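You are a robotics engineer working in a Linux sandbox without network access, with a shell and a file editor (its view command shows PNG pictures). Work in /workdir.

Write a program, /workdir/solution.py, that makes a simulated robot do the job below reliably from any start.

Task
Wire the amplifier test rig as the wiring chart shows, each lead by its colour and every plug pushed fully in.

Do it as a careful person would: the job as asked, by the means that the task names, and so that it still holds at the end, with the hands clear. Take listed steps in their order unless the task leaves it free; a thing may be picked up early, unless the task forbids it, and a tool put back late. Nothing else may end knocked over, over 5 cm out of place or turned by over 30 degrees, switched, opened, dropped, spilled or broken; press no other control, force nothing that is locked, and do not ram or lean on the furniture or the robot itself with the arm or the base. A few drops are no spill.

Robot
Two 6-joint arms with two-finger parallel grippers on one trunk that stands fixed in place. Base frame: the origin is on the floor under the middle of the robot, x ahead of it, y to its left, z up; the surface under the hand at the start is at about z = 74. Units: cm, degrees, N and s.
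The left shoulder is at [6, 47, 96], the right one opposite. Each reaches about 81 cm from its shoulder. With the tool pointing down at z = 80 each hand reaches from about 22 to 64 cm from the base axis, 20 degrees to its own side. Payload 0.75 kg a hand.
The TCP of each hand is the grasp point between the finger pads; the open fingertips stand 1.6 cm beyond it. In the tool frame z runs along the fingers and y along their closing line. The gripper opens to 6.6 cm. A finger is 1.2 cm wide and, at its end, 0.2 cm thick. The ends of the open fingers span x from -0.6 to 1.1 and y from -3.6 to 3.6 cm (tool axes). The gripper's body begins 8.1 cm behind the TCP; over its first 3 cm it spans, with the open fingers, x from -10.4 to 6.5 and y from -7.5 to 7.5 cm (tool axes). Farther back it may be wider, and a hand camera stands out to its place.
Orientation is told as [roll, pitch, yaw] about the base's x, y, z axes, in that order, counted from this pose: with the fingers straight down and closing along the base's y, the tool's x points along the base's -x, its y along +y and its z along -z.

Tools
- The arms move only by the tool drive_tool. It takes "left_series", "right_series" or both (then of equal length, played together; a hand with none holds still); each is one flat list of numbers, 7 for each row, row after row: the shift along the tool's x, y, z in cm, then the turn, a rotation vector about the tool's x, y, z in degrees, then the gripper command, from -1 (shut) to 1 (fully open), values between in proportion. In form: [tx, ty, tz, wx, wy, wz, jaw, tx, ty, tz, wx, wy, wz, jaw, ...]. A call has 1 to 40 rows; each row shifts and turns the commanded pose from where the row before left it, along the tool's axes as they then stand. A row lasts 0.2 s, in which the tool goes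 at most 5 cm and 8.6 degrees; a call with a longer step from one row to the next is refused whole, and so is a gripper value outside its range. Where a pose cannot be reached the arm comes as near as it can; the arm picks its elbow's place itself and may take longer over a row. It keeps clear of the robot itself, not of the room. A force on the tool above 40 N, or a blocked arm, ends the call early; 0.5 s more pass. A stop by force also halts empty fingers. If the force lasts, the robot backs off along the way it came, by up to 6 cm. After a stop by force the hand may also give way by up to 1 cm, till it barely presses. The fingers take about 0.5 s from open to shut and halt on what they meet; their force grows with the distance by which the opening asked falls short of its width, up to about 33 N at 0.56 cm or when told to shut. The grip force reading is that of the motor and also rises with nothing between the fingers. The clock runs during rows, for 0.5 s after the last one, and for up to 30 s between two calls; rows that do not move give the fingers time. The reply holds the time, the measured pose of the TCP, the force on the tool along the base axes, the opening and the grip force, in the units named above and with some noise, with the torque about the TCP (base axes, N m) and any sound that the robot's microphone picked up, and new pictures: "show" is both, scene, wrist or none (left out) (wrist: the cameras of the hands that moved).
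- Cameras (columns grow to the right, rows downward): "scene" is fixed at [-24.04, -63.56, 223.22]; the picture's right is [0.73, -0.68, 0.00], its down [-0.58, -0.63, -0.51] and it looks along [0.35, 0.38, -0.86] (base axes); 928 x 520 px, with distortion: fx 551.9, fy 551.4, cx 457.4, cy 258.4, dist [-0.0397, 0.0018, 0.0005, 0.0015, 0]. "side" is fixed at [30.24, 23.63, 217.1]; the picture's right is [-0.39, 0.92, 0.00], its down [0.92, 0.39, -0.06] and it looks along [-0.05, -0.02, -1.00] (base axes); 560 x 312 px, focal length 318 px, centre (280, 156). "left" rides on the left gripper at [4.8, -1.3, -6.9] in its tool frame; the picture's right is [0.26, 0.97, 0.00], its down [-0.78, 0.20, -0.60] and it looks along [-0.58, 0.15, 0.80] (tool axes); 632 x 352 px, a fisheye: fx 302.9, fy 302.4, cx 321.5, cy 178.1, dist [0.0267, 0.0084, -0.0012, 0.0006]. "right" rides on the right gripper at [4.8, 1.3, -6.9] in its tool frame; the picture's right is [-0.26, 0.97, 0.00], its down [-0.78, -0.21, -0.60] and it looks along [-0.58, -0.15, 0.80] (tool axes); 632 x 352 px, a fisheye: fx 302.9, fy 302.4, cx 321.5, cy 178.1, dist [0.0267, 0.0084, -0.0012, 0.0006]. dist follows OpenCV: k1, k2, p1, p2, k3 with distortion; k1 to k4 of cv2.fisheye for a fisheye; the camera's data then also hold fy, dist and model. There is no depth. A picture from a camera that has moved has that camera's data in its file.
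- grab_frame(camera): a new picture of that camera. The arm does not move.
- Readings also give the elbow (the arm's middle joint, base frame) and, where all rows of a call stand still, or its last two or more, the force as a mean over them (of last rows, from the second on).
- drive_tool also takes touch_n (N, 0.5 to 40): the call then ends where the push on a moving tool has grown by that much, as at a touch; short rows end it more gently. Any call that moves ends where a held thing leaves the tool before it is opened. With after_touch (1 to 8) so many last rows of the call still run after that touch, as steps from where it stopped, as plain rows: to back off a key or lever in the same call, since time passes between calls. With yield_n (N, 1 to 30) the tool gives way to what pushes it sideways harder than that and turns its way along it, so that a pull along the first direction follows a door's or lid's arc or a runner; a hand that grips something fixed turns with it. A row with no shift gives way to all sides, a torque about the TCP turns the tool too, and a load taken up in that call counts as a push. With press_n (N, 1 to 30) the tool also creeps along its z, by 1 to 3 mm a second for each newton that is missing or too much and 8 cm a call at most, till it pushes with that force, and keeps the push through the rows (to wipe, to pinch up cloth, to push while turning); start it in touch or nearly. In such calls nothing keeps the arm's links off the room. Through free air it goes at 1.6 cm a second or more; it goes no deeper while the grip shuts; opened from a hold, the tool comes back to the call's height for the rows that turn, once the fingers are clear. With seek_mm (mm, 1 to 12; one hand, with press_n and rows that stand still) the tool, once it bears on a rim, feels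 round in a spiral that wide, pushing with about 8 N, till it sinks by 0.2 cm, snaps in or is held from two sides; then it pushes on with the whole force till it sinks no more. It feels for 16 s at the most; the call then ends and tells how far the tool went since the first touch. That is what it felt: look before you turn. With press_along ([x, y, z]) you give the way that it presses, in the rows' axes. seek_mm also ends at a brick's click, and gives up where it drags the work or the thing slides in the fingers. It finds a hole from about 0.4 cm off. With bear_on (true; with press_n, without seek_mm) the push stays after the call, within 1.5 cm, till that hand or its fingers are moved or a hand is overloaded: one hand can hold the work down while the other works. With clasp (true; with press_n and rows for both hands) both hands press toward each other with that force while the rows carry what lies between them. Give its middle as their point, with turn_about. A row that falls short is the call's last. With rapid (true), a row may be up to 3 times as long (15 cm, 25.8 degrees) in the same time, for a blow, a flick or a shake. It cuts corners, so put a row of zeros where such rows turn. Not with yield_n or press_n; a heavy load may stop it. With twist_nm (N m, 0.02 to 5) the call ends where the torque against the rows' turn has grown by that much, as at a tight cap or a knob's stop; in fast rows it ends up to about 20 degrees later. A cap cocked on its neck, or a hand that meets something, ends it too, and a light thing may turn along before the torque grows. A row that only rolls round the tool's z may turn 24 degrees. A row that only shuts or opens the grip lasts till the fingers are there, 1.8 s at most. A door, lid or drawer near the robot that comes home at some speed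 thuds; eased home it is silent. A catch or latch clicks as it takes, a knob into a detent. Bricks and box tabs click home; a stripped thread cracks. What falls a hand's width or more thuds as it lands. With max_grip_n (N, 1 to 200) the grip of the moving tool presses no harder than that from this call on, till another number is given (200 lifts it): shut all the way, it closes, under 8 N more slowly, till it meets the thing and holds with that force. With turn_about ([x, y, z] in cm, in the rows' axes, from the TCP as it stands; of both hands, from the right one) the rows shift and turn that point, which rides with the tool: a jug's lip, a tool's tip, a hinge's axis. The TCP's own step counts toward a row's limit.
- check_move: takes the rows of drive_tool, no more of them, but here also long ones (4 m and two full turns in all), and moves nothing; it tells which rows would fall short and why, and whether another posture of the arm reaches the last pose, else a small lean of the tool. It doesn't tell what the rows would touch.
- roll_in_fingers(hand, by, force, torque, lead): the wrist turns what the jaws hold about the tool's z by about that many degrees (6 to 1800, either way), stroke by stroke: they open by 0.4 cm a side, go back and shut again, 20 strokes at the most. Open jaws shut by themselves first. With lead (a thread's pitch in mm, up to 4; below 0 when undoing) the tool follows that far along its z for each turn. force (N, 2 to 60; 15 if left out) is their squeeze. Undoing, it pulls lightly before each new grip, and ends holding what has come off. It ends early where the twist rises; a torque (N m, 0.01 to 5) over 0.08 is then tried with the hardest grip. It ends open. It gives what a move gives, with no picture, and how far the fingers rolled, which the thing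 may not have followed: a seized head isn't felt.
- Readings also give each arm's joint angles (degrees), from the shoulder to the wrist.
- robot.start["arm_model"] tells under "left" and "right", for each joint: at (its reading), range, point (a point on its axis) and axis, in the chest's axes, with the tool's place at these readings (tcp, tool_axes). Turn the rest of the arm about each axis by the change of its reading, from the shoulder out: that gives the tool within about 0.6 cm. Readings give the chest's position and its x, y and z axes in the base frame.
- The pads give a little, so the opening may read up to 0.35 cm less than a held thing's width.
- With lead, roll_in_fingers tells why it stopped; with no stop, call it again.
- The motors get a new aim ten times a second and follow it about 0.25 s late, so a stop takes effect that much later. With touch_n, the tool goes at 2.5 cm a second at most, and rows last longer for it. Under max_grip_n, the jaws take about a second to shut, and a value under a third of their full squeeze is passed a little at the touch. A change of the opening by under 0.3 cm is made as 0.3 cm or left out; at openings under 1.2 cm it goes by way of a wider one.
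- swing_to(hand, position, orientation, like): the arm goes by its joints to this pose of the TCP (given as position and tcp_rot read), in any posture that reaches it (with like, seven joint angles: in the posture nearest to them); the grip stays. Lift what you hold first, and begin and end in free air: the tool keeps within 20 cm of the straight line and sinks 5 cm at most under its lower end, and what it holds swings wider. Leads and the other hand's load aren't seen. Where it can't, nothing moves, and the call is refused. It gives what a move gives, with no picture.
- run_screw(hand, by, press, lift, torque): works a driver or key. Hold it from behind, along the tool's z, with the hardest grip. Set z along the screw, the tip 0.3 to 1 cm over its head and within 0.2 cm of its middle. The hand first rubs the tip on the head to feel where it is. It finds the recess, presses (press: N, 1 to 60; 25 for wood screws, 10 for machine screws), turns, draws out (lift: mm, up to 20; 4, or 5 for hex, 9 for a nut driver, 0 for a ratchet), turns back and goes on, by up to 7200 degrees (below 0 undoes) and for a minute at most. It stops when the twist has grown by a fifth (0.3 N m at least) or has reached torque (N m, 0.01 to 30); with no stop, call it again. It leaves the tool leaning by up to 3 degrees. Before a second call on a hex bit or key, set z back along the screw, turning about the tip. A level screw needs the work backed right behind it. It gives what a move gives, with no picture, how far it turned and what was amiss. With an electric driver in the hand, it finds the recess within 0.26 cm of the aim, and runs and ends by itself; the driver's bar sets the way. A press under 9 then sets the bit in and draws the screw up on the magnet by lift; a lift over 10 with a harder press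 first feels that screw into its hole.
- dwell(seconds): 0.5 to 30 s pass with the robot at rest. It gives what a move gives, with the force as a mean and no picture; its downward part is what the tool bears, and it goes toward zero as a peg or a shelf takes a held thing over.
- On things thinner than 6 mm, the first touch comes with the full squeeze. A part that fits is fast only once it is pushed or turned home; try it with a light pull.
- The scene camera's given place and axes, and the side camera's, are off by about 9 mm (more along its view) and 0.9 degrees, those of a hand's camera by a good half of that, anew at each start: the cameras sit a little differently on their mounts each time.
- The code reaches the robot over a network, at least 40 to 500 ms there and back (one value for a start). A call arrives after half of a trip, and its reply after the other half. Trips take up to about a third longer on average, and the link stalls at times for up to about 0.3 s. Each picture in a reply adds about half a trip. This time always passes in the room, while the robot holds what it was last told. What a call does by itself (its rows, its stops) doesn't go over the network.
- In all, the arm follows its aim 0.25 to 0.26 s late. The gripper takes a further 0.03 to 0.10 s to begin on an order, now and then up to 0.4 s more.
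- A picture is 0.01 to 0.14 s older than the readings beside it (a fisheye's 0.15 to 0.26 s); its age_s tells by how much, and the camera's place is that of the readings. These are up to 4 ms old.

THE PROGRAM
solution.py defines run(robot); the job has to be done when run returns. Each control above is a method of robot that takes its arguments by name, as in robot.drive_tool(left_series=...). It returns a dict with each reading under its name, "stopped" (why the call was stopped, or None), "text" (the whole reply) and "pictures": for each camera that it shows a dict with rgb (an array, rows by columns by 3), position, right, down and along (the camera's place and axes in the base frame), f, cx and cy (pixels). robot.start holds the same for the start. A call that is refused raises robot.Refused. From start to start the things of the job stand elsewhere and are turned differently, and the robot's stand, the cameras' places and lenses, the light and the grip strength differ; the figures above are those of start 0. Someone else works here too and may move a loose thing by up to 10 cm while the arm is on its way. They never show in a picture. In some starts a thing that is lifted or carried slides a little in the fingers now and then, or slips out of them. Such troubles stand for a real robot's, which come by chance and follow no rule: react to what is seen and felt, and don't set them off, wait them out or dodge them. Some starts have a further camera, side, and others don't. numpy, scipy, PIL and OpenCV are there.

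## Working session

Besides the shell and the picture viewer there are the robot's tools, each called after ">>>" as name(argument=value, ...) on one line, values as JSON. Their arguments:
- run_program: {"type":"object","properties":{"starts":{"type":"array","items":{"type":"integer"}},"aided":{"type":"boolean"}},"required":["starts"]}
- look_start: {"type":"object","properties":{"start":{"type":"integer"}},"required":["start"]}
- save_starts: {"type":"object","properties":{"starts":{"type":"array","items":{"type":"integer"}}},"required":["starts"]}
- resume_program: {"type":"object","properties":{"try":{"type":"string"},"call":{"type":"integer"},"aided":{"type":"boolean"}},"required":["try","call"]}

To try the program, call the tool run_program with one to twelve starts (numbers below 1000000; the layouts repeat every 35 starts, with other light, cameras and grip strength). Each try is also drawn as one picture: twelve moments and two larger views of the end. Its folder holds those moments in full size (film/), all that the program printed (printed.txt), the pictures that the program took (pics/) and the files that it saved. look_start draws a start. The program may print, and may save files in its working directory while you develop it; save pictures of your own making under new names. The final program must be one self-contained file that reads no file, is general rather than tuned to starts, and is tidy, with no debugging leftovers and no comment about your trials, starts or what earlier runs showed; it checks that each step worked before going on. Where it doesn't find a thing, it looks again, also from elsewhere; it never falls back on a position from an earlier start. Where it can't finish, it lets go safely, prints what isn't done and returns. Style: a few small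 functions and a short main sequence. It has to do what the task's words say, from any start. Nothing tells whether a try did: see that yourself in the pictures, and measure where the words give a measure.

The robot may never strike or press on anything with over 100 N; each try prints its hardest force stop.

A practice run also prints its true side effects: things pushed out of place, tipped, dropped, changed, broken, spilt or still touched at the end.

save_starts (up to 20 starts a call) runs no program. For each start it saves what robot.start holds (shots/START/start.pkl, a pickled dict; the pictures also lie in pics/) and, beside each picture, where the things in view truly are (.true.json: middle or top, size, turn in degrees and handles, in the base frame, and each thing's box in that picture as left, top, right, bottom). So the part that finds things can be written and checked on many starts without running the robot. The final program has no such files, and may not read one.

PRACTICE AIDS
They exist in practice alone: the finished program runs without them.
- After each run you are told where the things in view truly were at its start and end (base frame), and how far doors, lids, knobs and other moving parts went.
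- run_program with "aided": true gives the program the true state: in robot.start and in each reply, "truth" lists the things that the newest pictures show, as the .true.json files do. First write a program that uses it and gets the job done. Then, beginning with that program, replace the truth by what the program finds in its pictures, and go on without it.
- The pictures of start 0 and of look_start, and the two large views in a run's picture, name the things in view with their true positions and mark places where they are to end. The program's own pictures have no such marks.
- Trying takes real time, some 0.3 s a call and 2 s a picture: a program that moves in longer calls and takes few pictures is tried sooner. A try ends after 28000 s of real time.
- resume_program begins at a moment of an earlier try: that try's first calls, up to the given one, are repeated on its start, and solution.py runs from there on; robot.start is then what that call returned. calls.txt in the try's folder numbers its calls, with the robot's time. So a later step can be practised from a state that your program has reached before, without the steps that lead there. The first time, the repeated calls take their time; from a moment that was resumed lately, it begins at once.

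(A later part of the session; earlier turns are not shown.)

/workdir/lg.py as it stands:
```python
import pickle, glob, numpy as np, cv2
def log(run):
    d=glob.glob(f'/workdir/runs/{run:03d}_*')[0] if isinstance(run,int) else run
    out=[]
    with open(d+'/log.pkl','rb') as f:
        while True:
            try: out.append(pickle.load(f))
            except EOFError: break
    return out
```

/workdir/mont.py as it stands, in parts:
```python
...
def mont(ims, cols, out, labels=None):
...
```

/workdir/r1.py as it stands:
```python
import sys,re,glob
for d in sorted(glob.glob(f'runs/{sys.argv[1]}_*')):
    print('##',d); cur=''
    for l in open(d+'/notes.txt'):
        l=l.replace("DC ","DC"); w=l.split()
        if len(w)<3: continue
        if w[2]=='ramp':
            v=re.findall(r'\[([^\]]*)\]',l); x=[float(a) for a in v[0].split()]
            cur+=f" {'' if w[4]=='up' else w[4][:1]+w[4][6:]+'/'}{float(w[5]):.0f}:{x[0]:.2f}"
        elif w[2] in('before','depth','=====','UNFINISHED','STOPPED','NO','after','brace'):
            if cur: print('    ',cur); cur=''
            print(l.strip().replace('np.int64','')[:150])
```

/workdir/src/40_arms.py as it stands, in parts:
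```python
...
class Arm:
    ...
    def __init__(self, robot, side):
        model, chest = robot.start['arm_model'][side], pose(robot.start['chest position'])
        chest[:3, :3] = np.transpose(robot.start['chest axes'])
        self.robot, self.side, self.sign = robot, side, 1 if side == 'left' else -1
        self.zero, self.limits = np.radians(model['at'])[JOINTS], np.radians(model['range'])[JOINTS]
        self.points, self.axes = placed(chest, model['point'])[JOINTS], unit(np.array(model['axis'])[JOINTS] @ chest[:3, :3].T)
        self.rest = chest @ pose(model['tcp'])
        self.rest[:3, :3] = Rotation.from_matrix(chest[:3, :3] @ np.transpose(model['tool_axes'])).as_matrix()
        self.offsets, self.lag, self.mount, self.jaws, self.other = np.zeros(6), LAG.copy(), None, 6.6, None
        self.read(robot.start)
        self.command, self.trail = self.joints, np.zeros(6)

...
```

View /workdir/runs/024_start7/film.png

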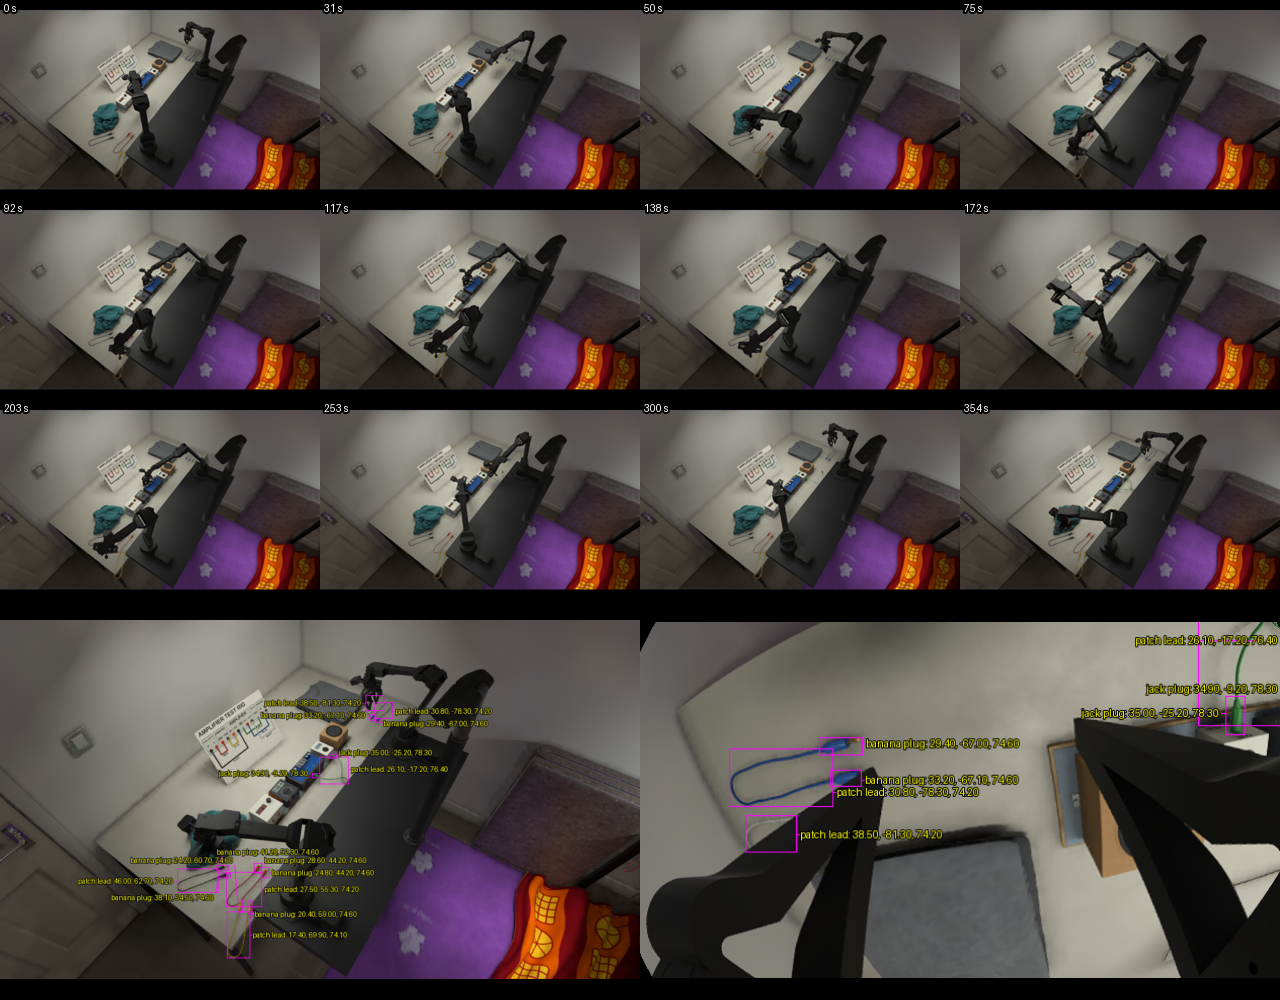

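```bash
cd /workdir && for s in 13 20; do echo "## $s"; grep -v " move \| rigfit \| calib \| mount \| ramp \| cand \| brace " runs/024_start$s/notes.txt | sed 's/approached as far as the arm can//; s/np.int64//' | cut -c1-150 | head -60; done
```

```text
## 13
20 t58 ===== yellow COM (-15, (0)) [27.78 58.54 74.55] -67.60 TRUE d[-0.11  0.21  0.05] yaw-0 tilt90
28 t74 close yellow [27.66 58.43 74.55] -67.87 moved [-0.12 -0.11  0.    0.    0.   -0.27] TRUE d[-0.17  0.37  0.05] yaw-0 tilt90
33 t82 take 1.04 tip z 74.08 held-plug [-0.12 -0.05  0.08  0.    0.    0.27] TRUE d[-0.2   0.4  -0.03] yaw-0 tilt90
34 t83 lifted 1.04 TRUE d[-0.26  0.39 -0.09] yaw-1 tilt90
42 t98 before [-4.94 -0.06  0.08]
51 t110 TEXT heard: snap
57 t118 depth COM [-2.65 -0.02 -0.04] rig moved [ 0.73 -0.07  0.  ] -1.36 TRUE d[0.37 0.09 0.14] yaw-1 tilt91
61 t125 after TRUE d[1.16 0.07 0.06] yaw-0 tilt91
63 t130 ===== yellow DC + (-15, (0)) [31.67 37.19 74.55] -122.63 TRUE d[-1.64 -0.    0.05] yaw1 tilt90
71 t147 close yellow [30.16 35.27 74.55] 58.32 moved [  -1.5    -1.92    0.     -0.     -0.   -179.06] TRUE d[ 0.47 -0.32  0.05] yaw180 tilt90
72 t154 close yellow [30.16 35.45 74.55] 58.27 moved [-0.    0.18  0.    0.    0.   -0.05] TRUE d[ 0.32 -0.41  0.05] yaw180 tilt90
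77 t162 take 1.04 tip z 74.07 held-plug [-0.02  0.01  0.07  0.    0.    0.12] TRUE d[ 0.36 -0.29 -0.02] yaw180 tilt90
78 t163 lifted 1.04 TRUE d[ 0.34 -0.38  0.01] yaw179 tilt90
86 t178 before [-4.86 -0.08 -0.03]
100 t197 TEXT heard: snap
101 t199 depth DC + [-2.8  -0.07 -0.02] rig moved [ 0.09  0.07 -0.01] -0.35 TRUE d[0.53 0.1  0.19] yaw179 tilt90
105 t205 after TRUE d[1.18 0.11 0.06] yaw179 tilt90
109 t214 ===== green OUT (-15, (0)) [ 28.31 -65.63  74.55] 107.73 TRUE d[ 0.02 -0.14  0.05] yaw0 tilt90
115 t226 STOPPED stopped in row 2 (left hand): the force on the tool passed its limit at 40 N (the readings are from after the stop); the commanded po
115 t226 TEXT stops so far: 1, the hardest at 40 N
116 t231 TEXT stops so far: 1, the hardest at 40 N
117 t232 TEXT stops so far: 1, the hardest at 40 N
117 t232 close green [ 28.38 -65.47  74.55] 108.10 moved [0.07 0.16 0.   0.   0.   0.38] TRUE d[-0.11 -0.03  0.05] yaw-0 tilt90
118 t234 TEXT stops so far: 1, the hardest at 40 N
119 t235 TEXT stops so far: 1, the hardest at 40 N
120 t237 TEXT stops so far: 1, the hardest at 40 N
121 t238 TEXT stops so far: 1, the hardest at 40 N
122 t240 TEXT stops so far: 1, the hardest at 40 N
122 t240 take 1.04 tip z 74.03 held-plug [-0.23 -0.08  0.03  0.    0.    0.02] TRUE d[-0.02  0.01  0.02] yaw-0 tilt90
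123 t242 TEXT stops so far: 1, the hardest at 40 N
123 t242 lifted 1.04 TRUE d[-0.03 -0.02 -0.04] yaw-0 tilt90
124 t243 TEXT stops so far: 1, the hardest at 40 N
125 t246 TEXT stops so far: 1, the hardest at 40 N
126 t249 TEXT stops so far: 1, the hardest at 40 N
127 t251 TEXT stops so far: 1, the hardest at 40 N
128 t253 TEXT stops so far: 1, the hardest at 40 N
129 t255 TEXT stops so far: 1, the hardest at 40 N
130 t256 TEXT stops so far: 1, the hardest at 40 N
131 t258 TEXT stops so far: 1, the hardest at 40 N
131 t258 before [-4.84  0.01 -0.05]
132 t259 TEXT stops so far: 1, the hardest at 40 N
133 t261 TEXT stops so far: 1, the hardest at 40 N
134 t262 TEXT stops so far: 1, the hardest at 40 N
135 t263 TEXT stops so far: 1, the hardest at 40 N
136 t264 TEXT stops so far: 1, the hardest at 40 N
137 t265 TEXT stops so far: 1, the hardest at 40 N
138 t267 TEXT stops so far: 1, the hardest at 40 N
139 t268 TEXT stops so far: 1, the hardest at 40 N
140 t269 TEXT stops so far: 1, the hardest at 40 N
141 t270 TEXT stops so far: 1, the hardest at 40 N
142 t272 TEXT stops so far: 1, the hardest at 40 N
143 t273 TEXT heard: snap | stops so far: 1, the hardest at 40 N
144 t274 TEXT stops so far: 1, the hardest at 40 N
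145 t276 TEXT stops so far: 1, the hardest at 40 N
145 t276 depth OUT [-2.71  0.11  0.07] rig moved [ 0.95 -0.04  0.03] 0.98 TRUE d[ 0.02  0.23 -0.17] yaw0 tilt90
146 t277 TEXT stops so far: 1, the hardest at 40 N
147 t280 TEXT stops so far: 1, the hardest at 40 N
148 t282 TEXT stops so far: 1, the hardest at 40 N
149 t283 TEXT stops so far: 1, the hardest at 40 N
149 t283 after TRUE d[0.76 0.32 0.06] yaw-1 tilt90
## 20
20 t57 ===== yellow COM (-15, (0)) [24.32 55.26 74.55] -82.12 TRUE d[0.05 0.13 0.05] yaw-1 tilt90
28 t73 close yellow [24.29 55.22 74.55] -82.62 moved [-0.04 -0.04  0.    0.    0.   -0.5 ] TRUE d[0.01 0.19 0.05] yaw-0 tilt90
31 t77 TEXT left hand out of reach, : row 1 (row 1: the arm would meet the robot's body; short by 0.4 cm and 0.0 degrees)
32 t78 TEXT left hand out of reach, : row 1 (row 1: the arm would meet the robot's body; short by 0.5 cm and 0.0 degrees)
33 t80 take 0.00 tip z 75.37 held-plug [ 0.1   0.01  0.1   0.    0.   -0.22] TRUE d[ 0.01  0.1  -0.05] yaw-0 tilt90
35 t83 lifted 2.41 TRUE d[-0.52 -0.19 -5.08] yaw0 tilt90
35 t83 ===== yellow COM (-15, (0)) [28.09 55.76 74.55] -81.82 TRUE d[0.04 0.06 0.05] yaw-1 tilt90
43 t95 close yellow [28.07 55.7  74.55] -82.54 moved [-0.01 -0.06  0.    0.    0.   -0.72] TRUE d[-0.02  0.1   0.05] yaw-0 tilt90
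48 t104 take 1.04 tip z 74.05 held-plug [-0.11 -0.01  0.05  0.    0.   -0.47] TRUE d[-0.03  0.13  0.  ] yaw0 tilt90
49 t105 lifted 1.04 TRUE d[-0.05  0.19 -0.04] yaw-1 tilt92
57 t121 before [-4.47 -0.31  2.33]
65 t132 TEXT heard: snap
72 t142 depth COM [-2.77 -0.06  0.  ] rig moved [ 1.15 -0.17  0.04] -1.75 TRUE d[ 0.29  0.03 -0.01] yaw-1 tilt91
76 t149 after TRUE d[1.02 0.   0.06] yaw0 tilt91
78 t154 ===== yellow DC + (-15, (0)) [25.43 36.38 74.55] 74.41 TRUE d[ 0.06 -0.09  0.05] yaw-178 tilt90
86 t169 close yellow [25.31 36.31 74.55] 76.26 moved [-0.11 -0.07  0.    0.    0.    1.85] TRUE d[ 0.16 -0.24  0.05] yaw180 tilt90
90 t175 TEXT left hand out of reach, : row 4 (row 4: the arm would meet the robot's body; short by 0.3 cm and 0.0 degrees)
91 t176 take 0.00 tip z 75.40 held-plug [ 0.1  -0.03  0.1   0.    0.   -0.14] TRUE d[ 0.16 -0.13 -0.05] yaw180 tilt90
93 t180 lifted 2.41 TRUE d[ 1.09  1.49 -7.29] yaw-180 tilt90
97 t189 ===== yellow DC + (-15, (0)) [25.48 37.77 74.55] -100.24 TRUE d[-2.17  0.45  0.05] yaw-4 tilt90
107 t210 ===== yellow DC + (-15, (0)) [25.35 36.34 74.55] 76.12 TRUE d[ 0.11 -0.21  0.05] yaw180 tilt90
115 t225 close yellow [25.29 36.26 74.55] 76.75 moved [-0.06 -0.08  0.    0.    0.    0.63] TRUE d[ 0.2  -0.27  0.05] yaw179 tilt90
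119 t231 TEXT left hand out of reach, : row 8 (row 8: the arm would meet the robot's body; short by 0.5 cm and 0.0 degrees)
120 t233 take 0.00 tip z 75.33 held-plug [-0.54  0.13  0.1   0.    0.   -0.24] TRUE d[ 0.2  -0.81 -0.05] yaw179 tilt90
122 t237 lifted 2.41 TRUE d[ 1.33  1.35 -8.69] yaw-179 tilt90
130 t254 ===== yellow DC + (-15, (0)) [25.18 36.25 74.55] 75.74 TRUE d[ 0.25 -0.34  0.05] yaw-180 tilt90
138 t269 close yellow [25.33 36.26 74.55] 76.35 moved [0.16 0.02 0.   0.   0.   0.61] TRUE d[ 0.19 -0.21  0.05] yaw180 tilt90
142 t277 TEXT left hand out of reach, : row 12 (row 12: the arm would meet the robot's body; short by 0.5 cm and 0.0 degrees)
143 t279 take 0.00 tip z 75.31 held-plug [-0.9   0.22  0.1   0.    0.   -0.06] TRUE d[ 0.19 -1.13 -0.05] yaw180 tilt90
145 t283 lifted 2.41 TRUE d[  1.38   1.73 -10.04] yaw-179 tilt90
145 t283 ===== yellow DC + (-15, (0)) [25.69 38.4  74.55] -103.15 TRUE d[-1.53  0.37  0.05] yaw-1 tilt90
155 t307 ===== yellow DC + (-15, (0)) [25.35 36.36 74.55] 75.44 TRUE d[ 0.09 -0.19  0.05] yaw-179 tilt90
163 t322 close yellow [25.35 36.22 74.55] 76.35 moved [-0.   -0.15  0.    0.    0.    0.9 ] TRUE d[ 0.23 -0.19  0.05] yaw180 tilt90
167 t330 TEXT left hand out of reach, : row 16 (row 16: the arm would meet the robot's body; short by 0.4 cm and 0.0 degrees)
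168 t332 take 0.00 tip z 75.14 held-plug [-1.62  0.38  0.1   0.    0.    0.35] TRUE d[ 0.09 -1.7  -0.05] yaw-179 tilt90
170 t336 lifted 2.41 TRUE d[  1.35   1.68 -10.99] yaw-178 tilt90
170 t336 UNFINISHED no loose yellow plug was found
174 t344 ===== green OUT (-15, (0)) [ 25.12 -63.92  74.55] 102.15 TRUE d[0.07 0.24 0.05] yaw-1 tilt90
182 t365 close green [ 25.07 -63.8   74.55] 101.94 moved [-0.05  0.12  0.    0.    0.   -0.21] TRUE d[-0.06  0.23  0.05] yaw-1 tilt90
187 t372 take 1.04 tip z 73.97 held-plug [-0.07 -0.01 -0.03  0.    0.    0.32] TRUE d[-0.14  0.27  0.08] yaw-0 tilt90
188 t374 lifted 1.04 TRUE d[-0.09  0.24  0.11] yaw-0 tilt90
196 t390 before [-4.61  0.01  0.14]
209 t406 TEXT heard: snap
214 t413 depth OUT [-2.72  0.11  0.02] rig moved [ 0.96 -0.12 -0.04] 0.92 TRUE d[-0.08  0.22 -0.02] yaw1 tilt89
218 t419 after TRUE d[0.67 0.3  0.06] yaw-1 tilt90
220 t424 ===== green IN (-5, (0)) [ 26.03 -43.76  74.55] -60.57 TRUE d[-0.13 -0.26  0.05] yaw-1 tilt90
228 t442 close green [ 25.84 -43.98  74.55] -61.53 moved [-0.19 -0.22  0.    0.    0.   -0.97] TRUE d[-0.23  0.04  0.05] yaw-0 tilt90
233 t448 STOPPED stopped in row 1 (right hand): the force on the tool passed its limit at 40 N (the readings are from after the stop); the commanded p
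233 t448 TEXT stops so far: 1, the hardest at 40 N
233 t448 take 1.22 tip z 73.99 held-plug [-0.16 -0.09 -0.01  0.    0.    0.06] TRUE d[-0.24 -0.01  0.06] yaw-1 tilt90
234 t450 TEXT stops so far: 1, the hardest at 40 N
235 t452 TEXT stops so far: 1, the hardest at 40 N
235 t452 lifted 2.41 TRUE d[ 0.16 -0.24 -3.11] yaw-0 tilt90
236 t453 TEXT stops so far: 1, the hardest at 40 N
237 t456 TEXT stops so far: 1, the hardest at 40 N
238 t458 TEXT stops so far: 1, the hardest at 40 N
239 t460 TEXT stops so far: 1, the hardest at 40 N
240 t461 TEXT stops so far: 1, the hardest at 40 N
241 t464 TEXT stops so far: 1, the hardest at 40 N
241 t464 ===== green IN (-5, (0)) [ 25.67 -44.07  74.55] -61.82 TRUE d[-0.24  0.01  0.05] yaw-0 tilt90
```

```bash
cd /workdir && cat > e1.py <<'EOF'
from lg import *; from mont import *
import re
ims=[];lab=[]
for s in (0,13,20,28,33,34):
    d=f'runs/024_start{s}'; L=log(d)
    for col,side in (('yellow','left'),('green','right')):
        k=next((int(l.split()[0]) for l in open(d+'/notes.txt') if f'cand {col}' in l),None)
        if k is None: continue
        p=L[k][2]['pictures'][side]['rgb'][::-1,::-1,::-1].copy()
        ims.append(cv2.resize(np.clip((p/255.)**.8*255,0,255).astype(np.uint8),None,fx=.72,fy=.72,interpolation=cv2.INTER_AREA)); lab.append(f'{s} {side} {k}')
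mont(ims,4,'v/a.png',lab)
EOF
python e1.py; cat runs/024_start0/printed.txt | tail -5 | cut -c1-300
```

```text
calls 175 sim 319.7 real 1068
```

View /workdir/v/a.png

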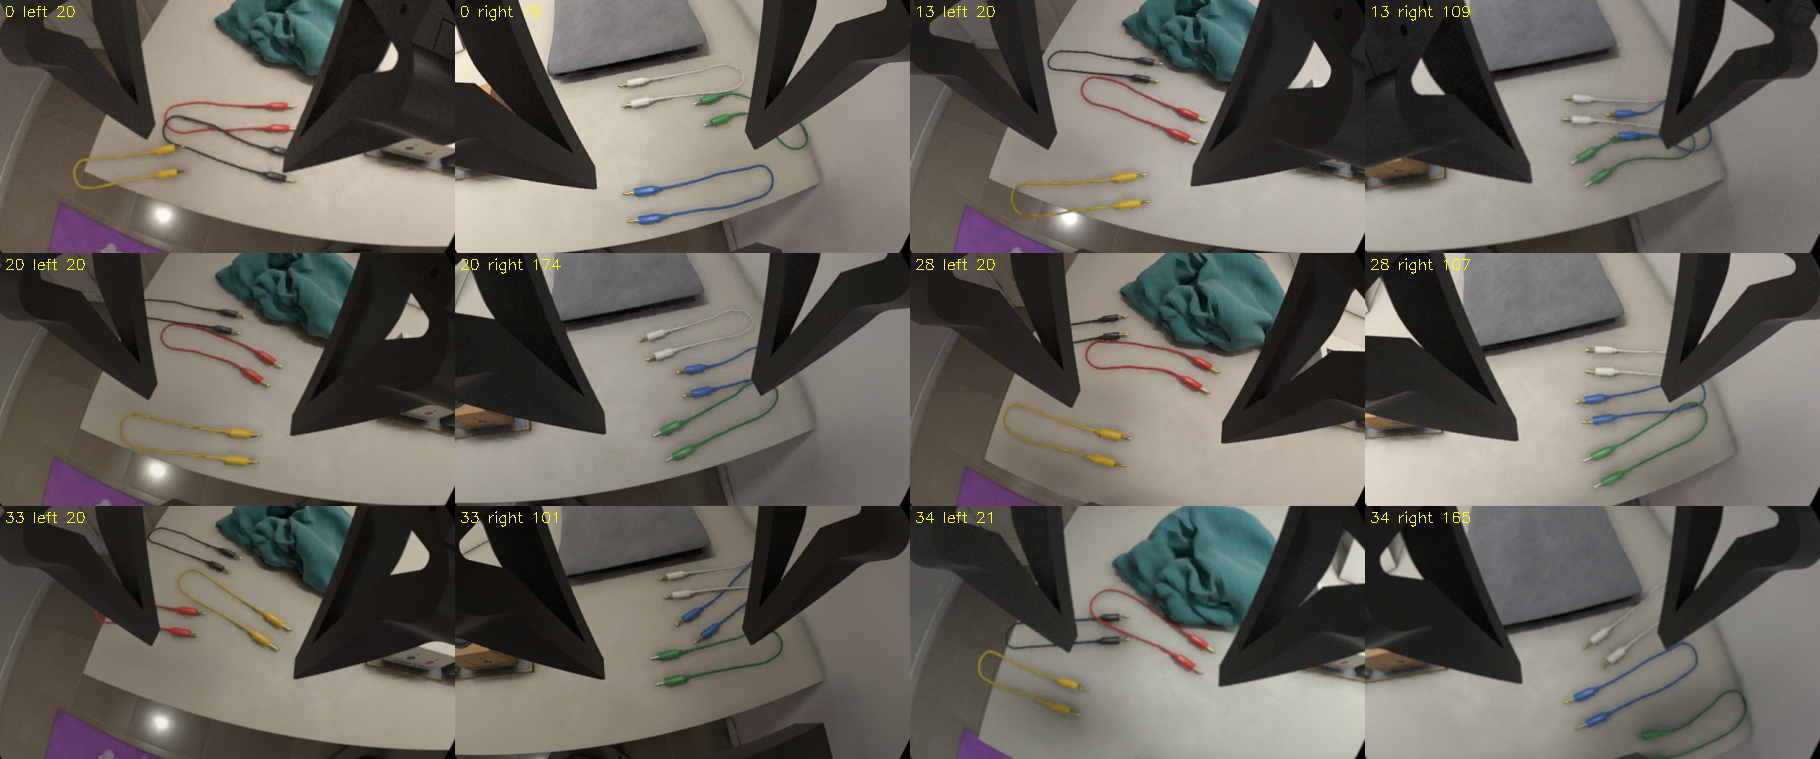

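```bash
cd /workdir && cat > e2.py <<'EOF'
from lg import *
import glob
for d in sorted(glob.glob('runs/02[123]_*')):
    L=log(d); C=[(i,l) for i,l in enumerate(L) if l[0]=='check_move']
    if C:
        print(d,len(C),C[0][1][2].keys()); seen=set()
        for i,l in C:
            t=l[2]['text']; key=''.join(c for c in t if not c.isdigit() and c not in '-.')
            if key not in seen and len(seen)<7: seen.add(key); print(i,len(list(l[1].values())[0])//7,repr(t[:420]))
        break
L=log('runs/024_start13'); print(L[51][2].keys()); print(L[51][2]['text'][-300:]); print(L[115][2]['stopped'])
print(np.array(L[0][2]['arm_model']['left']['range']).tolist())
EOF
python e2.py; python r1.py 024 | grep "^     " | cut -c1-260
```

```text
runs/023_start7 33 dict_keys(['stopped', 'text', 'left hand would fall short', 'truth', 'pictures'])
1 7 "left hand would fall short: row 7 (row 7: the arm would meet the robot's body; short by 0.7 cm and 0.0 degrees; no clear posture reaches the last pose from here; it does with the tool turned by [0.0, 15.0, 0.0] degrees about the base axes)"
2 7 "left hand would fall short: row 6, 7 (row 6: the arm would meet the robot's body; short by 2.0 cm and 0.0 degrees; no clear posture reaches the last pose from here)"
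3 7 "left hand would fall short: row 7 (row 7: the arm would meet the robot's body; short by 6.0 cm and 0.0 degrees; no clear posture reaches the last pose from here)"
6 7 'every row is in reach'
29 7 'right hand would fall short: row 7 (row 7: joint 2 at its end (1 is at the shoulder); short by 2.1 cm and 0.0 degrees; no clear posture reaches the last pose from here; it does with the tool turned by [29.0, -4.0, 7.0] degrees about the base axes)'
30 7 'right hand would fall short: row 6, 7 (row 6: joint 2 at its end (1 is at the shoulder); short by 1.6 cm and 0.0 degrees; no clear posture reaches the last pose from here)'
dict_keys(['stopped', 'text', 'time', 'left_position', 'left_tcp_rot', 'left_ft_force', 'left_torque', 'left_gripper_width', 'left_gripper_force', 'left_joint angles', 'left_elbow', 'right_position', 'right_tcp_rot', 'right_ft_force', 'right_torque', 'right_gripper_width', 'right_gripper_force', 'right_joint angles', 'right_elbow', "left joints allow a turn about the tool's z of", 'chest position', 'chest axes', 'heard', 'truth', 'pictures'])
_force: 25.2
right_joint angles: [44.7, 48.3, 0.0, 71.6, 23.7, 31.0, 30.1]
right_elbow: [24.7, -28.51, 111.51]
left joints allow a turn about the tool's z of: [250.0, -100.0]
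chest position: [0.02, -0.01, 96.0]
chest axes: [[1.0, 0.0, -0.0002], [0.0, 1.0, -0.0001], [0.0002, 0.0001, 1.0]]
heard: snap
stopped in row 2 (left hand): the force on the tool passed its limit at 40 N (the readings are from after the stop); the commanded pose is now the measured one
[[-175.0, 175.0], [-104.0, 70.0], [0.0, 0.0], [2.0, 178.0], [-175.0, 175.0], [-105.0, 126.0], [-175.0, 175.0]]
      f/0:-4.18 3:-4.13 6:-4.05 8:-4.00 10:-3.70 13:-3.56 16:-3.45 18:-2.86 20:-2.31 23:-1.81
      f/0:-4.08 3:-3.99 6:-3.93 8:-3.84 10:-3.56 13:-3.41 16:-3.36 18:-3.32 20:-3.27 23:-2.88 26:-2.72 28:-2.60 30:-2.36 33:-2.05
      f/0:-4.10 3:-3.97 6:-3.83 8:-3.56 10:-3.39 13:-3.11 16:-2.89 18:-2.83 20:-2.82
      23:-2.86
      f/0:-4.03 3:-3.94 6:-3.84 8:-3.59 10:-3.37 13:-3.22 16:-3.14 18:-2.91 20:-2.68 23:-2.65 26:-2.58 28:-2.50 30:-2.30 33:-1.95
      f/0:-4.23 3:-4.03 6:-3.96 8:-3.92 10:-3.88 13:-3.47 16:-3.40 18:-3.36 20:-3.28 23:-3.24 26:-3.10 28:-3.04 30:-3.01 33:-2.75
      f/0:-4.01 3:-3.94 6:-3.89 8:-3.80 10:-3.74 13:-3.55 16:-3.43 18:-3.35 20:-3.28 23:-3.23 26:-2.76 28:-2.49 30:-1.77
      f/0:-4.25 3:-4.23 6:-4.13 8:-3.87 10:-3.55 13:-3.33 16:-3.18 18:-2.88 20:-2.74 23:-2.71 26:-2.42 28:-2.23 30:-1.91 33:-1.66
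      f/0:-4.18 3:-4.16 6:-4.16 8:-4.15 10:-4.12 13:-4.11 r0.3,0/10:-4.08 r-0.3,0/10:-3.81 r0,-0.4/10:-3.54 16:-3.31 18:-3.25 20:-3.18 23:-2.92 26:-2.75 28:-2.31 30:-2.27 33:-1.75
      f/0:-4.16 3:-4.15 6:-4.14 8:-4.14 10:-4.13 13:-4.12 r0.3,0/10:-4.13 r-0.3,0/10:-4.01 r0,-0.4/10:-3.63 16:-3.22 18:-3.15 20:-2.97 23:-2.68 26:-2.64 28:-2.63
      30:-2.65
      f/0:-4.48 3:-4.48 6:-4.16 8:-3.89 10:-3.60 13:-3.36 16:-3.03 18:-2.98 20:-2.96 23:-2.86 26:-2.70 28:-2.44 30:-2.20 33:-1.93
      f/0:-4.35 3:-4.34 6:-4.02 8:-3.82 10:-3.47 13:-3.30 16:-3.07 18:-2.85 20:-2.72 23:-2.66 26:-2.37 28:-1.86 30:-1.43
      f/0:-4.03 3:-3.94 6:-3.93 8:-3.94 10:-3.73 13:-3.56 16:-3.25 18:-3.15 20:-3.08 23:-2.60 26:-1.94 28:-1.27
      f/0:-4.07 3:-4.06 6:-4.05 8:-4.04 10:-4.03 13:-4.02 r0.3,0/10:-4.02 r-0.3,0/10:-4.00 r0,-0.4/10:-4.01 r0,0.4/10:-4.01 r0,0/10:-4.01 16:-3.99 18:-3.95 20:-3.91 23:-3.90 26:-3.89 28:-3.88 30:-3.81 33:-3.73
      f/0:-4.18 3:-4.04 6:-4.00 8:-3.90 10:-3.78 13:-3.67 16:-3.26 18:-3.18 20:-2.56 23:-1.85
      f/0:-4.13 3:-4.09 6:-4.06 8:-3.90 10:-3.57 13:-3.45 16:-3.38 18:-3.35 20:-2.75 23:-2.14 26:-1.35
      f/0:-4.10 3:-4.08 6:-3.87 8:-3.71 10:-3.46 13:-3.35 16:-3.31 18:-3.25 20:-3.20 23:-2.91 26:-2.80 28:-2.74 30:-2.62 33:-2.52
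      f/0:-4.05 3:-3.89 6:-3.81 8:-3.57 10:-3.37 13:-3.31 16:-3.21 18:-2.77 20:-2.24 23:-1.79
      f/0:-4.26 3:-4.26 6:-4.11 8:-3.99 10:-3.75 13:-3.57 16:-3.44 18:-3.17 20:-2.98 23:-2.52 26:-2.42 28:-1.70
      f/0:-4.03 3:-3.95 6:-3.91 8:-3.81 10:-3.55 13:-3.40 16:-3.33 18:-3.24 20:-2.87 23:-2.79 26:-2.77 28:-2.76 30:-2.75 33:-2.72
      f/0:-4.24 3:-4.00 6:-3.83 8:-3.53 10:-3.32 13:-3.11 16:-2.75 18:-2.67 20:-2.27 23:-1.86 26:-1.39
```

```bash
cd /workdir && for s in 0 7 13 20 28 33 34 9; do grep -B1 -A1 " brace -\?[0-9]" runs/024_start$s/notes.txt | grep "move" | grep -B0 "" | awk -v s=$s 'NR%2==1{print s, $0}' | sed 's/ w .* F / F /; s/err.* F/F/' | cut -c1-150 | head -4; done; grep " ramp " runs/024_start20/notes.txt | sed -n '1,14p' | cut -c1-140; grep -B3 STOPPED runs/024_start20/notes.txt | grep "move\|ramp\|STOP" | cut -c1-200 | head -12
```

```text
0 26 t68 move r [ 46.6    7.48  79.6   30.55 -10.37  -7.09] F [-16.1 -17.7   1.4] lag [0. 0. 0. 0. 0. 0.]
0 142 t267 move l [ 47.19  14.18  79.6  -30.55 -10.37   5.1 ] F [ 24.2  -6.4 -11.8] lag [-1.26  2.64 -0.78 -1.89 -0.84  0.57]
7 26 t62 move r [ 46.82  -3.76  79.6   30.55 -10.37  -6.62] F [28.8 12.6 -5.8] lag [-2.02  1.82 -0.54 -2.41 -1.27  0.71]
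7 41 t84 move r [ 46.82  -3.76  79.6   30.55 -10.37  -6.62] F [20.1 11.3 -8.4] lag [-1.    2.37 -0.09 -1.68 -0.62  0.76]
7 60 t114 move r [ 46.82  -3.76  79.6   30.55 -10.37  -6.62] F [18.4 12.5 -8.6] lag [-0.58  2.66  0.13 -1.12 -0.34 -0.06]
7 75 t138 move r [ 46.82  -3.76  79.6   30.55 -10.37  -6.62] F [17.1 13.  -7.1] lag [-0.58  2.38  0.16 -1.3  -0.43  0.66]
13 26 t69 move r [ 46.5    1.04  79.6   30.55 -10.37  -6.77] F [21.3 10.2 -5. ] lag [-1.94  1.63 -0.39 -2.04 -1.05  0.02]
13 69 t140 move r [ 45.55  -5.74  79.6   30.55 -10.37  -6.85] F [30.  13.4 -5.4] lag [-2.03  1.7  -0.87 -2.45 -1.01  0.72]
13 115 t226 move l [ 44.84  -9.35  79.6  -30.55 -10.37   4.67] F [-0.1  1.2  1.7] lag [0. 0. 0. 0. 0. 0.]
13 176 t332 move l [ 45.87   4.05  79.6  -30.55 -10.37   5.85] F [ 22.5 -11.8  -7.9] lag [-1.33  0.99 -0.11  1.56 -1.48 -1.78]
20 26 t68 move r [ 46.73   1.17  79.6   30.55 -10.37  -6.67] F [28.8 14.4 -5.3] lag [-2.33  2.03 -0.53 -1.8  -1.17  0.1 ]
20 41 t92 move r [ 46.73   1.17  79.6   30.55 -10.37  -6.67] F [24.3 17.6 -8.7] lag [-1.61  2.79 -0.9  -1.89 -0.08  0.85]
20 84 t164 move r [ 45.91  -6.38  79.6   30.55 -10.37  -8.44] F [26.4  9.1 -7.6] lag [-2.07  1.77 -0.8  -2.39 -1.22  0.27]
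20 103 t198 move r [ 45.91  -6.38  79.6   30.55 -10.37  -8.44] F [26.9 13.8 -5.4] lag [-1.86  1.76 -0.96 -1.48 -1.02 -0.16]
28 26 t60 move r [ 46.66   1.6   79.6   30.55 -10.37  -6.96] F [30.9 19.  -5.9] lag [-2.01  2.12 -0.51 -1.9  -1.21  0.31]
28 69 t122 move r [ 46.26  -5.75  79.6   30.55 -10.37  -8.49] F [23.1  9.1 -7.1] lag [-1.58  2.12 -0.76 -2.63 -1.09  1.22]
28 113 t187 move l [ 46.71  -6.31  79.6  -30.55 -10.37   1.72] F [-14.6  15.3   0.3] lag [0. 0. 0. 0. 0. 0.]
33 26 t67 move r [ 46.43   5.92  79.6   30.55 -10.37  -6.62] F [-14.5 -16.3   0.9] lag [0. 0. 0. 0. 0. 0.]
33 107 t198 move l [ 48.75   5.42  79.6  -30.55 -10.37   0.95] F [21.7 -6.9 -6.4] lag [-1.88  1.88 -0.24 -1.69 -1.46 -0.21]
33 169 t300 move l [ 48.84  19.26  79.6  -30.55 -10.37   2.84] F [19.2 -6.7 -9.3] lag [-0.44  2.15 -0.52 -1.33 -0.8   0.38]
33 209 t374 move l [ 48.84  19.26  79.6  -30.55 -10.37   2.84] F [20.9 -5.  -8.3] lag [-0.72  2.29 -0.73 -1.45 -0.59  0.45]
34 27 t65 move r [ 46.85   6.06  79.6   30.55 -10.37  -6.35] F [ -9.8 -10.6   1.5] lag [0. 0. 0. 0. 0. 0.]
34 88 t165 move r [ 47.34  -0.88  79.6   30.55 -10.37  -7.37] F [29.3 16.9 -5.5] lag [-1.78  0.64 -1.03 -0.36 -1.71 -0.41]
34 122 t221 move r [ 47.34  -0.88  79.6   30.55 -10.37  -7.37] F [25.4 14.4 -4.5] lag [-1.52  0.87 -1.35  0.12 -1.12 -0.48]
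34 152 t280 move r [ 47.34  -0.88  79.6   30.55 -10.37  -7.37] F [31.3 20.1 -3.1] lag [-1.72  0.35 -1.7  -0.3  -1.32 -0.61]
9 26 t68 move r [ 46.96   5.48  79.6   30.55 -10.37  -6.21] F [3.1 3.8 0.6] lag [0. 0. 0. 0. 0. 0.]
9 87 t170 move r [ 47.89  -1.61  79.6   30.55 -10.37  -7.92] F [29.  19.5 -4. ] lag [-1.53  0.4  -1.02  0.26 -1.09 -0.92]
58 t123 ramp COM free 0 [-4.25  0.03  0.11] F [-4.8  7.2  4.5] brace [-0.   -0.01  0.  ] [18.4 10.1 -8.7]
59 t124 ramp COM up 3.00 [-4.23  0.02  0.1 ] F [-5.3  3.7  4.2] brace [-0.   -0.01  0.  ] [17.8 10.  -9.9]
60 t126 ramp COM up 5.50 [-4.13  0.02  0.05] F [-6.1  5.   2.8] brace [-0.   -0.01  0.01] [17.8  9.6 -9.6]
61 t127 ramp COM up 8.00 [-3.87  0.04  0.03] F [-9.4  6.7  0.4] brace [-0.01 -0.01  0.01] [17.5  9.7 -9.1]
62 t128 ramp COM up 10.50 [-3.55  0.03  0.07] F [-10.2   6.7  -2.7] brace [-0.01 -0.01  0.02] [16.9  8.7 -9.3]
63 t130 ramp COM up 13.00 [-3.33  0.02  0.04] F [-13.2   7.6  -0.9] brace [-0.01 -0.01  0.02] [17.   9.6 -9.5]
64 t131 ramp COM up 15.50 [-3.18  0.02  0.07] F [-15.8  12.1  -0.8] brace [-0.01 -0.01  0.02] [ 16.7   8.9 -10.1]
65 t132 ramp COM up 18.00 [-2.88  0.    0.04] F [-16.    5.8  -0.5] brace [-0.   -0.01  0.02] [16.6  9.4 -9.3]
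66 t134 ramp COM up 20.50 [-2.74 -0.01  0.07] F [-24.3  12.2   1.4] brace [ 0.03 -0.03  0.02] [ 16.8   8.6 -10.2]
67 t135 ramp COM up 23.00 [-2.71 -0.02  0.06] F [-20.3   4.2  -1.8] brace [ 0.06 -0.04  0.02] [13.3  5.8 -7.8]
68 t136 ramp COM up 25.50 [-2.42 -0.05  0.01] F [-26.3  11.   -1.1] brace [ 0.25 -0.13  0.03] [ 18.2   7.5 -10.2]
69 t138 ramp COM up 28.00 [-2.23 -0.07  0.02] F [-23.9   3.8  -5.5] brace [ 0.4  -0.23  0.1 ] [16.8  6.7 -8.9]
70 t139 ramp COM up 30.50 [-1.91 -0.09  0.01] F [-28.6   8.4  -1.7] brace [ 0.6  -0.39  0.11] [ 19.5   7.  -10.5]
71 t140 ramp COM up 33.00 [-1.66 -0.11  0.04] F [-28.7   4.7  -1.4] brace [ 0.75 -0.46  0.14] [ 19.4   6.4 -10.7]
230 t445 move r [ 26.53 -45.24  76.96   0.    -5.   -61.53] err [ 0.36 -0.38  0.27 -0.78 -0.6   0.04] w 2.41 F [ 2.3 -0.4  6.8] lag [-0.62 -0.9  -0.58 -1.74  0.82  1.35]
231 t446 move r [ 26.53 -45.24  76.36   0.    -5.   -61.53] err [-0.01 -0.01 -0.   -0.06 -0.02 -0.14] w 2.41 F [3.4 0.7 6.2] lag [-0.58 -0.9  -0.57 -1.97  0.82  1.4 ]
232 t447 move r [ 26.53 -45.24  75.66   0.    -5.   -61.53] err [-0.07  0.14 -0.   -0.05 -0.05 -0.21] w 2.41 F [ 1.9 -0.8 14.1] lag [-0.1  -1.11 -0.51 -2.29  0.8   2.39]
233 t448 STOPPED stopped in row 1 (right hand): the force on the tool passed its limit at 40 N (the readings are from after the stop); the commanded pose is now the me
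278 t522 move r [33.84 -4.66 79.42 -0.49 -5.28 -0.86] err [ 0.01  0.09 -0.08  0.17  0.02  0.01] w 1.07 F [-32.8 -11.4  -4. ] lag [3.87 1.1  1.61 2.26 0.77 0.23]
278 t522 ramp IN up 28.00 [-2.63  0.09 -0.08] F [-32.8 -11.4  -4. ] brace [ 0.04 -0.01  0.2 ] [12.4  0.5 -5.8]
279 t524 STOPPED stopped in row 3 (right hand): the force on the tool passed its limit at 40 N (the readings are from after the stop); the commanded pose is now the me
```

```bash
cd /workdir
cat > e1.py <<'EOF'
from lg import *; from mont import *
ims=[];lab=[]
for s,side,k,(cx,cy) in ((0,'left',20,(255,175)),(0,'right',79,(385,130)),(13,'right',109,(335,180)),(13,'right',109,(410,180)),(20,'right',174,(420,180)),(28,'right',107,(440,210)),(33,'right',101,(370,125)),(34,'left',21,(275,150))):
    L=log(f'runs/024_start{s}')
    p=L[k][2]['pictures'][side]['rgb'][::-1,::-1,::-1][cy-35:cy+35,cx-45:cx+45]
    ims.append(cv2.resize(np.clip((p/255.)**.7*255,0,255).astype(np.uint8),None,fx=3.5,fy=3.5,interpolation=cv2.INTER_CUBIC)); lab.append(f'{s} {side}')
mont(ims,4,'v/a.png',lab)
for s in (13,20):
    L=log(f'runs/024_start{s}'); T=[t for l in L[-40:] for t in l[2].get('truth',[]) if 'plug' in t['name'] and t['centre'][2]>77.9 and t['centre'][2]<78.6]
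    print(sorted({(round(t['centre'][1],1),round(t['centre'][0],1),t['name'][0]) for t in T}))
EOF
python e1.py; grep -c "heard: snap" runs/024*/notes.txt | tr '\n' ' '; grep -c " depth " runs/024*/notes.txt | cut -d: -f2 | tr '\n' ' '; grep -ho "heard: [a-z, ]*" runs/024*/notes.txt | sort | uniq -c
```

```text
[(-20.0, 33.9, 'j'), (3.8, 34.1, 'b'), (11.2, 34.2, 'b')]
[(-20.4, 33.8, 'j'), (-20.4, 33.9, 'j'), (-4.8, 30.0, 'j'), (-4.6, 31.0, 'j'), (-4.6, 31.4, 'j'), (-4.6, 31.9, 'j'), (-4.4, 32.8, 'j'), (-4.4, 33.2, 'j'), (-4.4, 33.6, 'j'), (-4.4, 33.7, 'j'), (-4.4, 33.9, 'j'), (-4.4, 34.2, 'j'), (10.8, 34.5, 'b'), (10.8, 34.6, 'b')]
runs/024_start0/notes.txt:2 runs/024_start13/notes.txt:3 runs/024_start20/notes.txt:3 runs/024_start28/notes.txt:3 runs/024_start33/notes.txt:1 runs/024_start34/notes.txt:1 runs/024_start7/notes.txt:2 runs/024_start9/notes.txt:1 3 3 3 4 2 1 2 1       8 heard: snap
      8 heard: snap 
```

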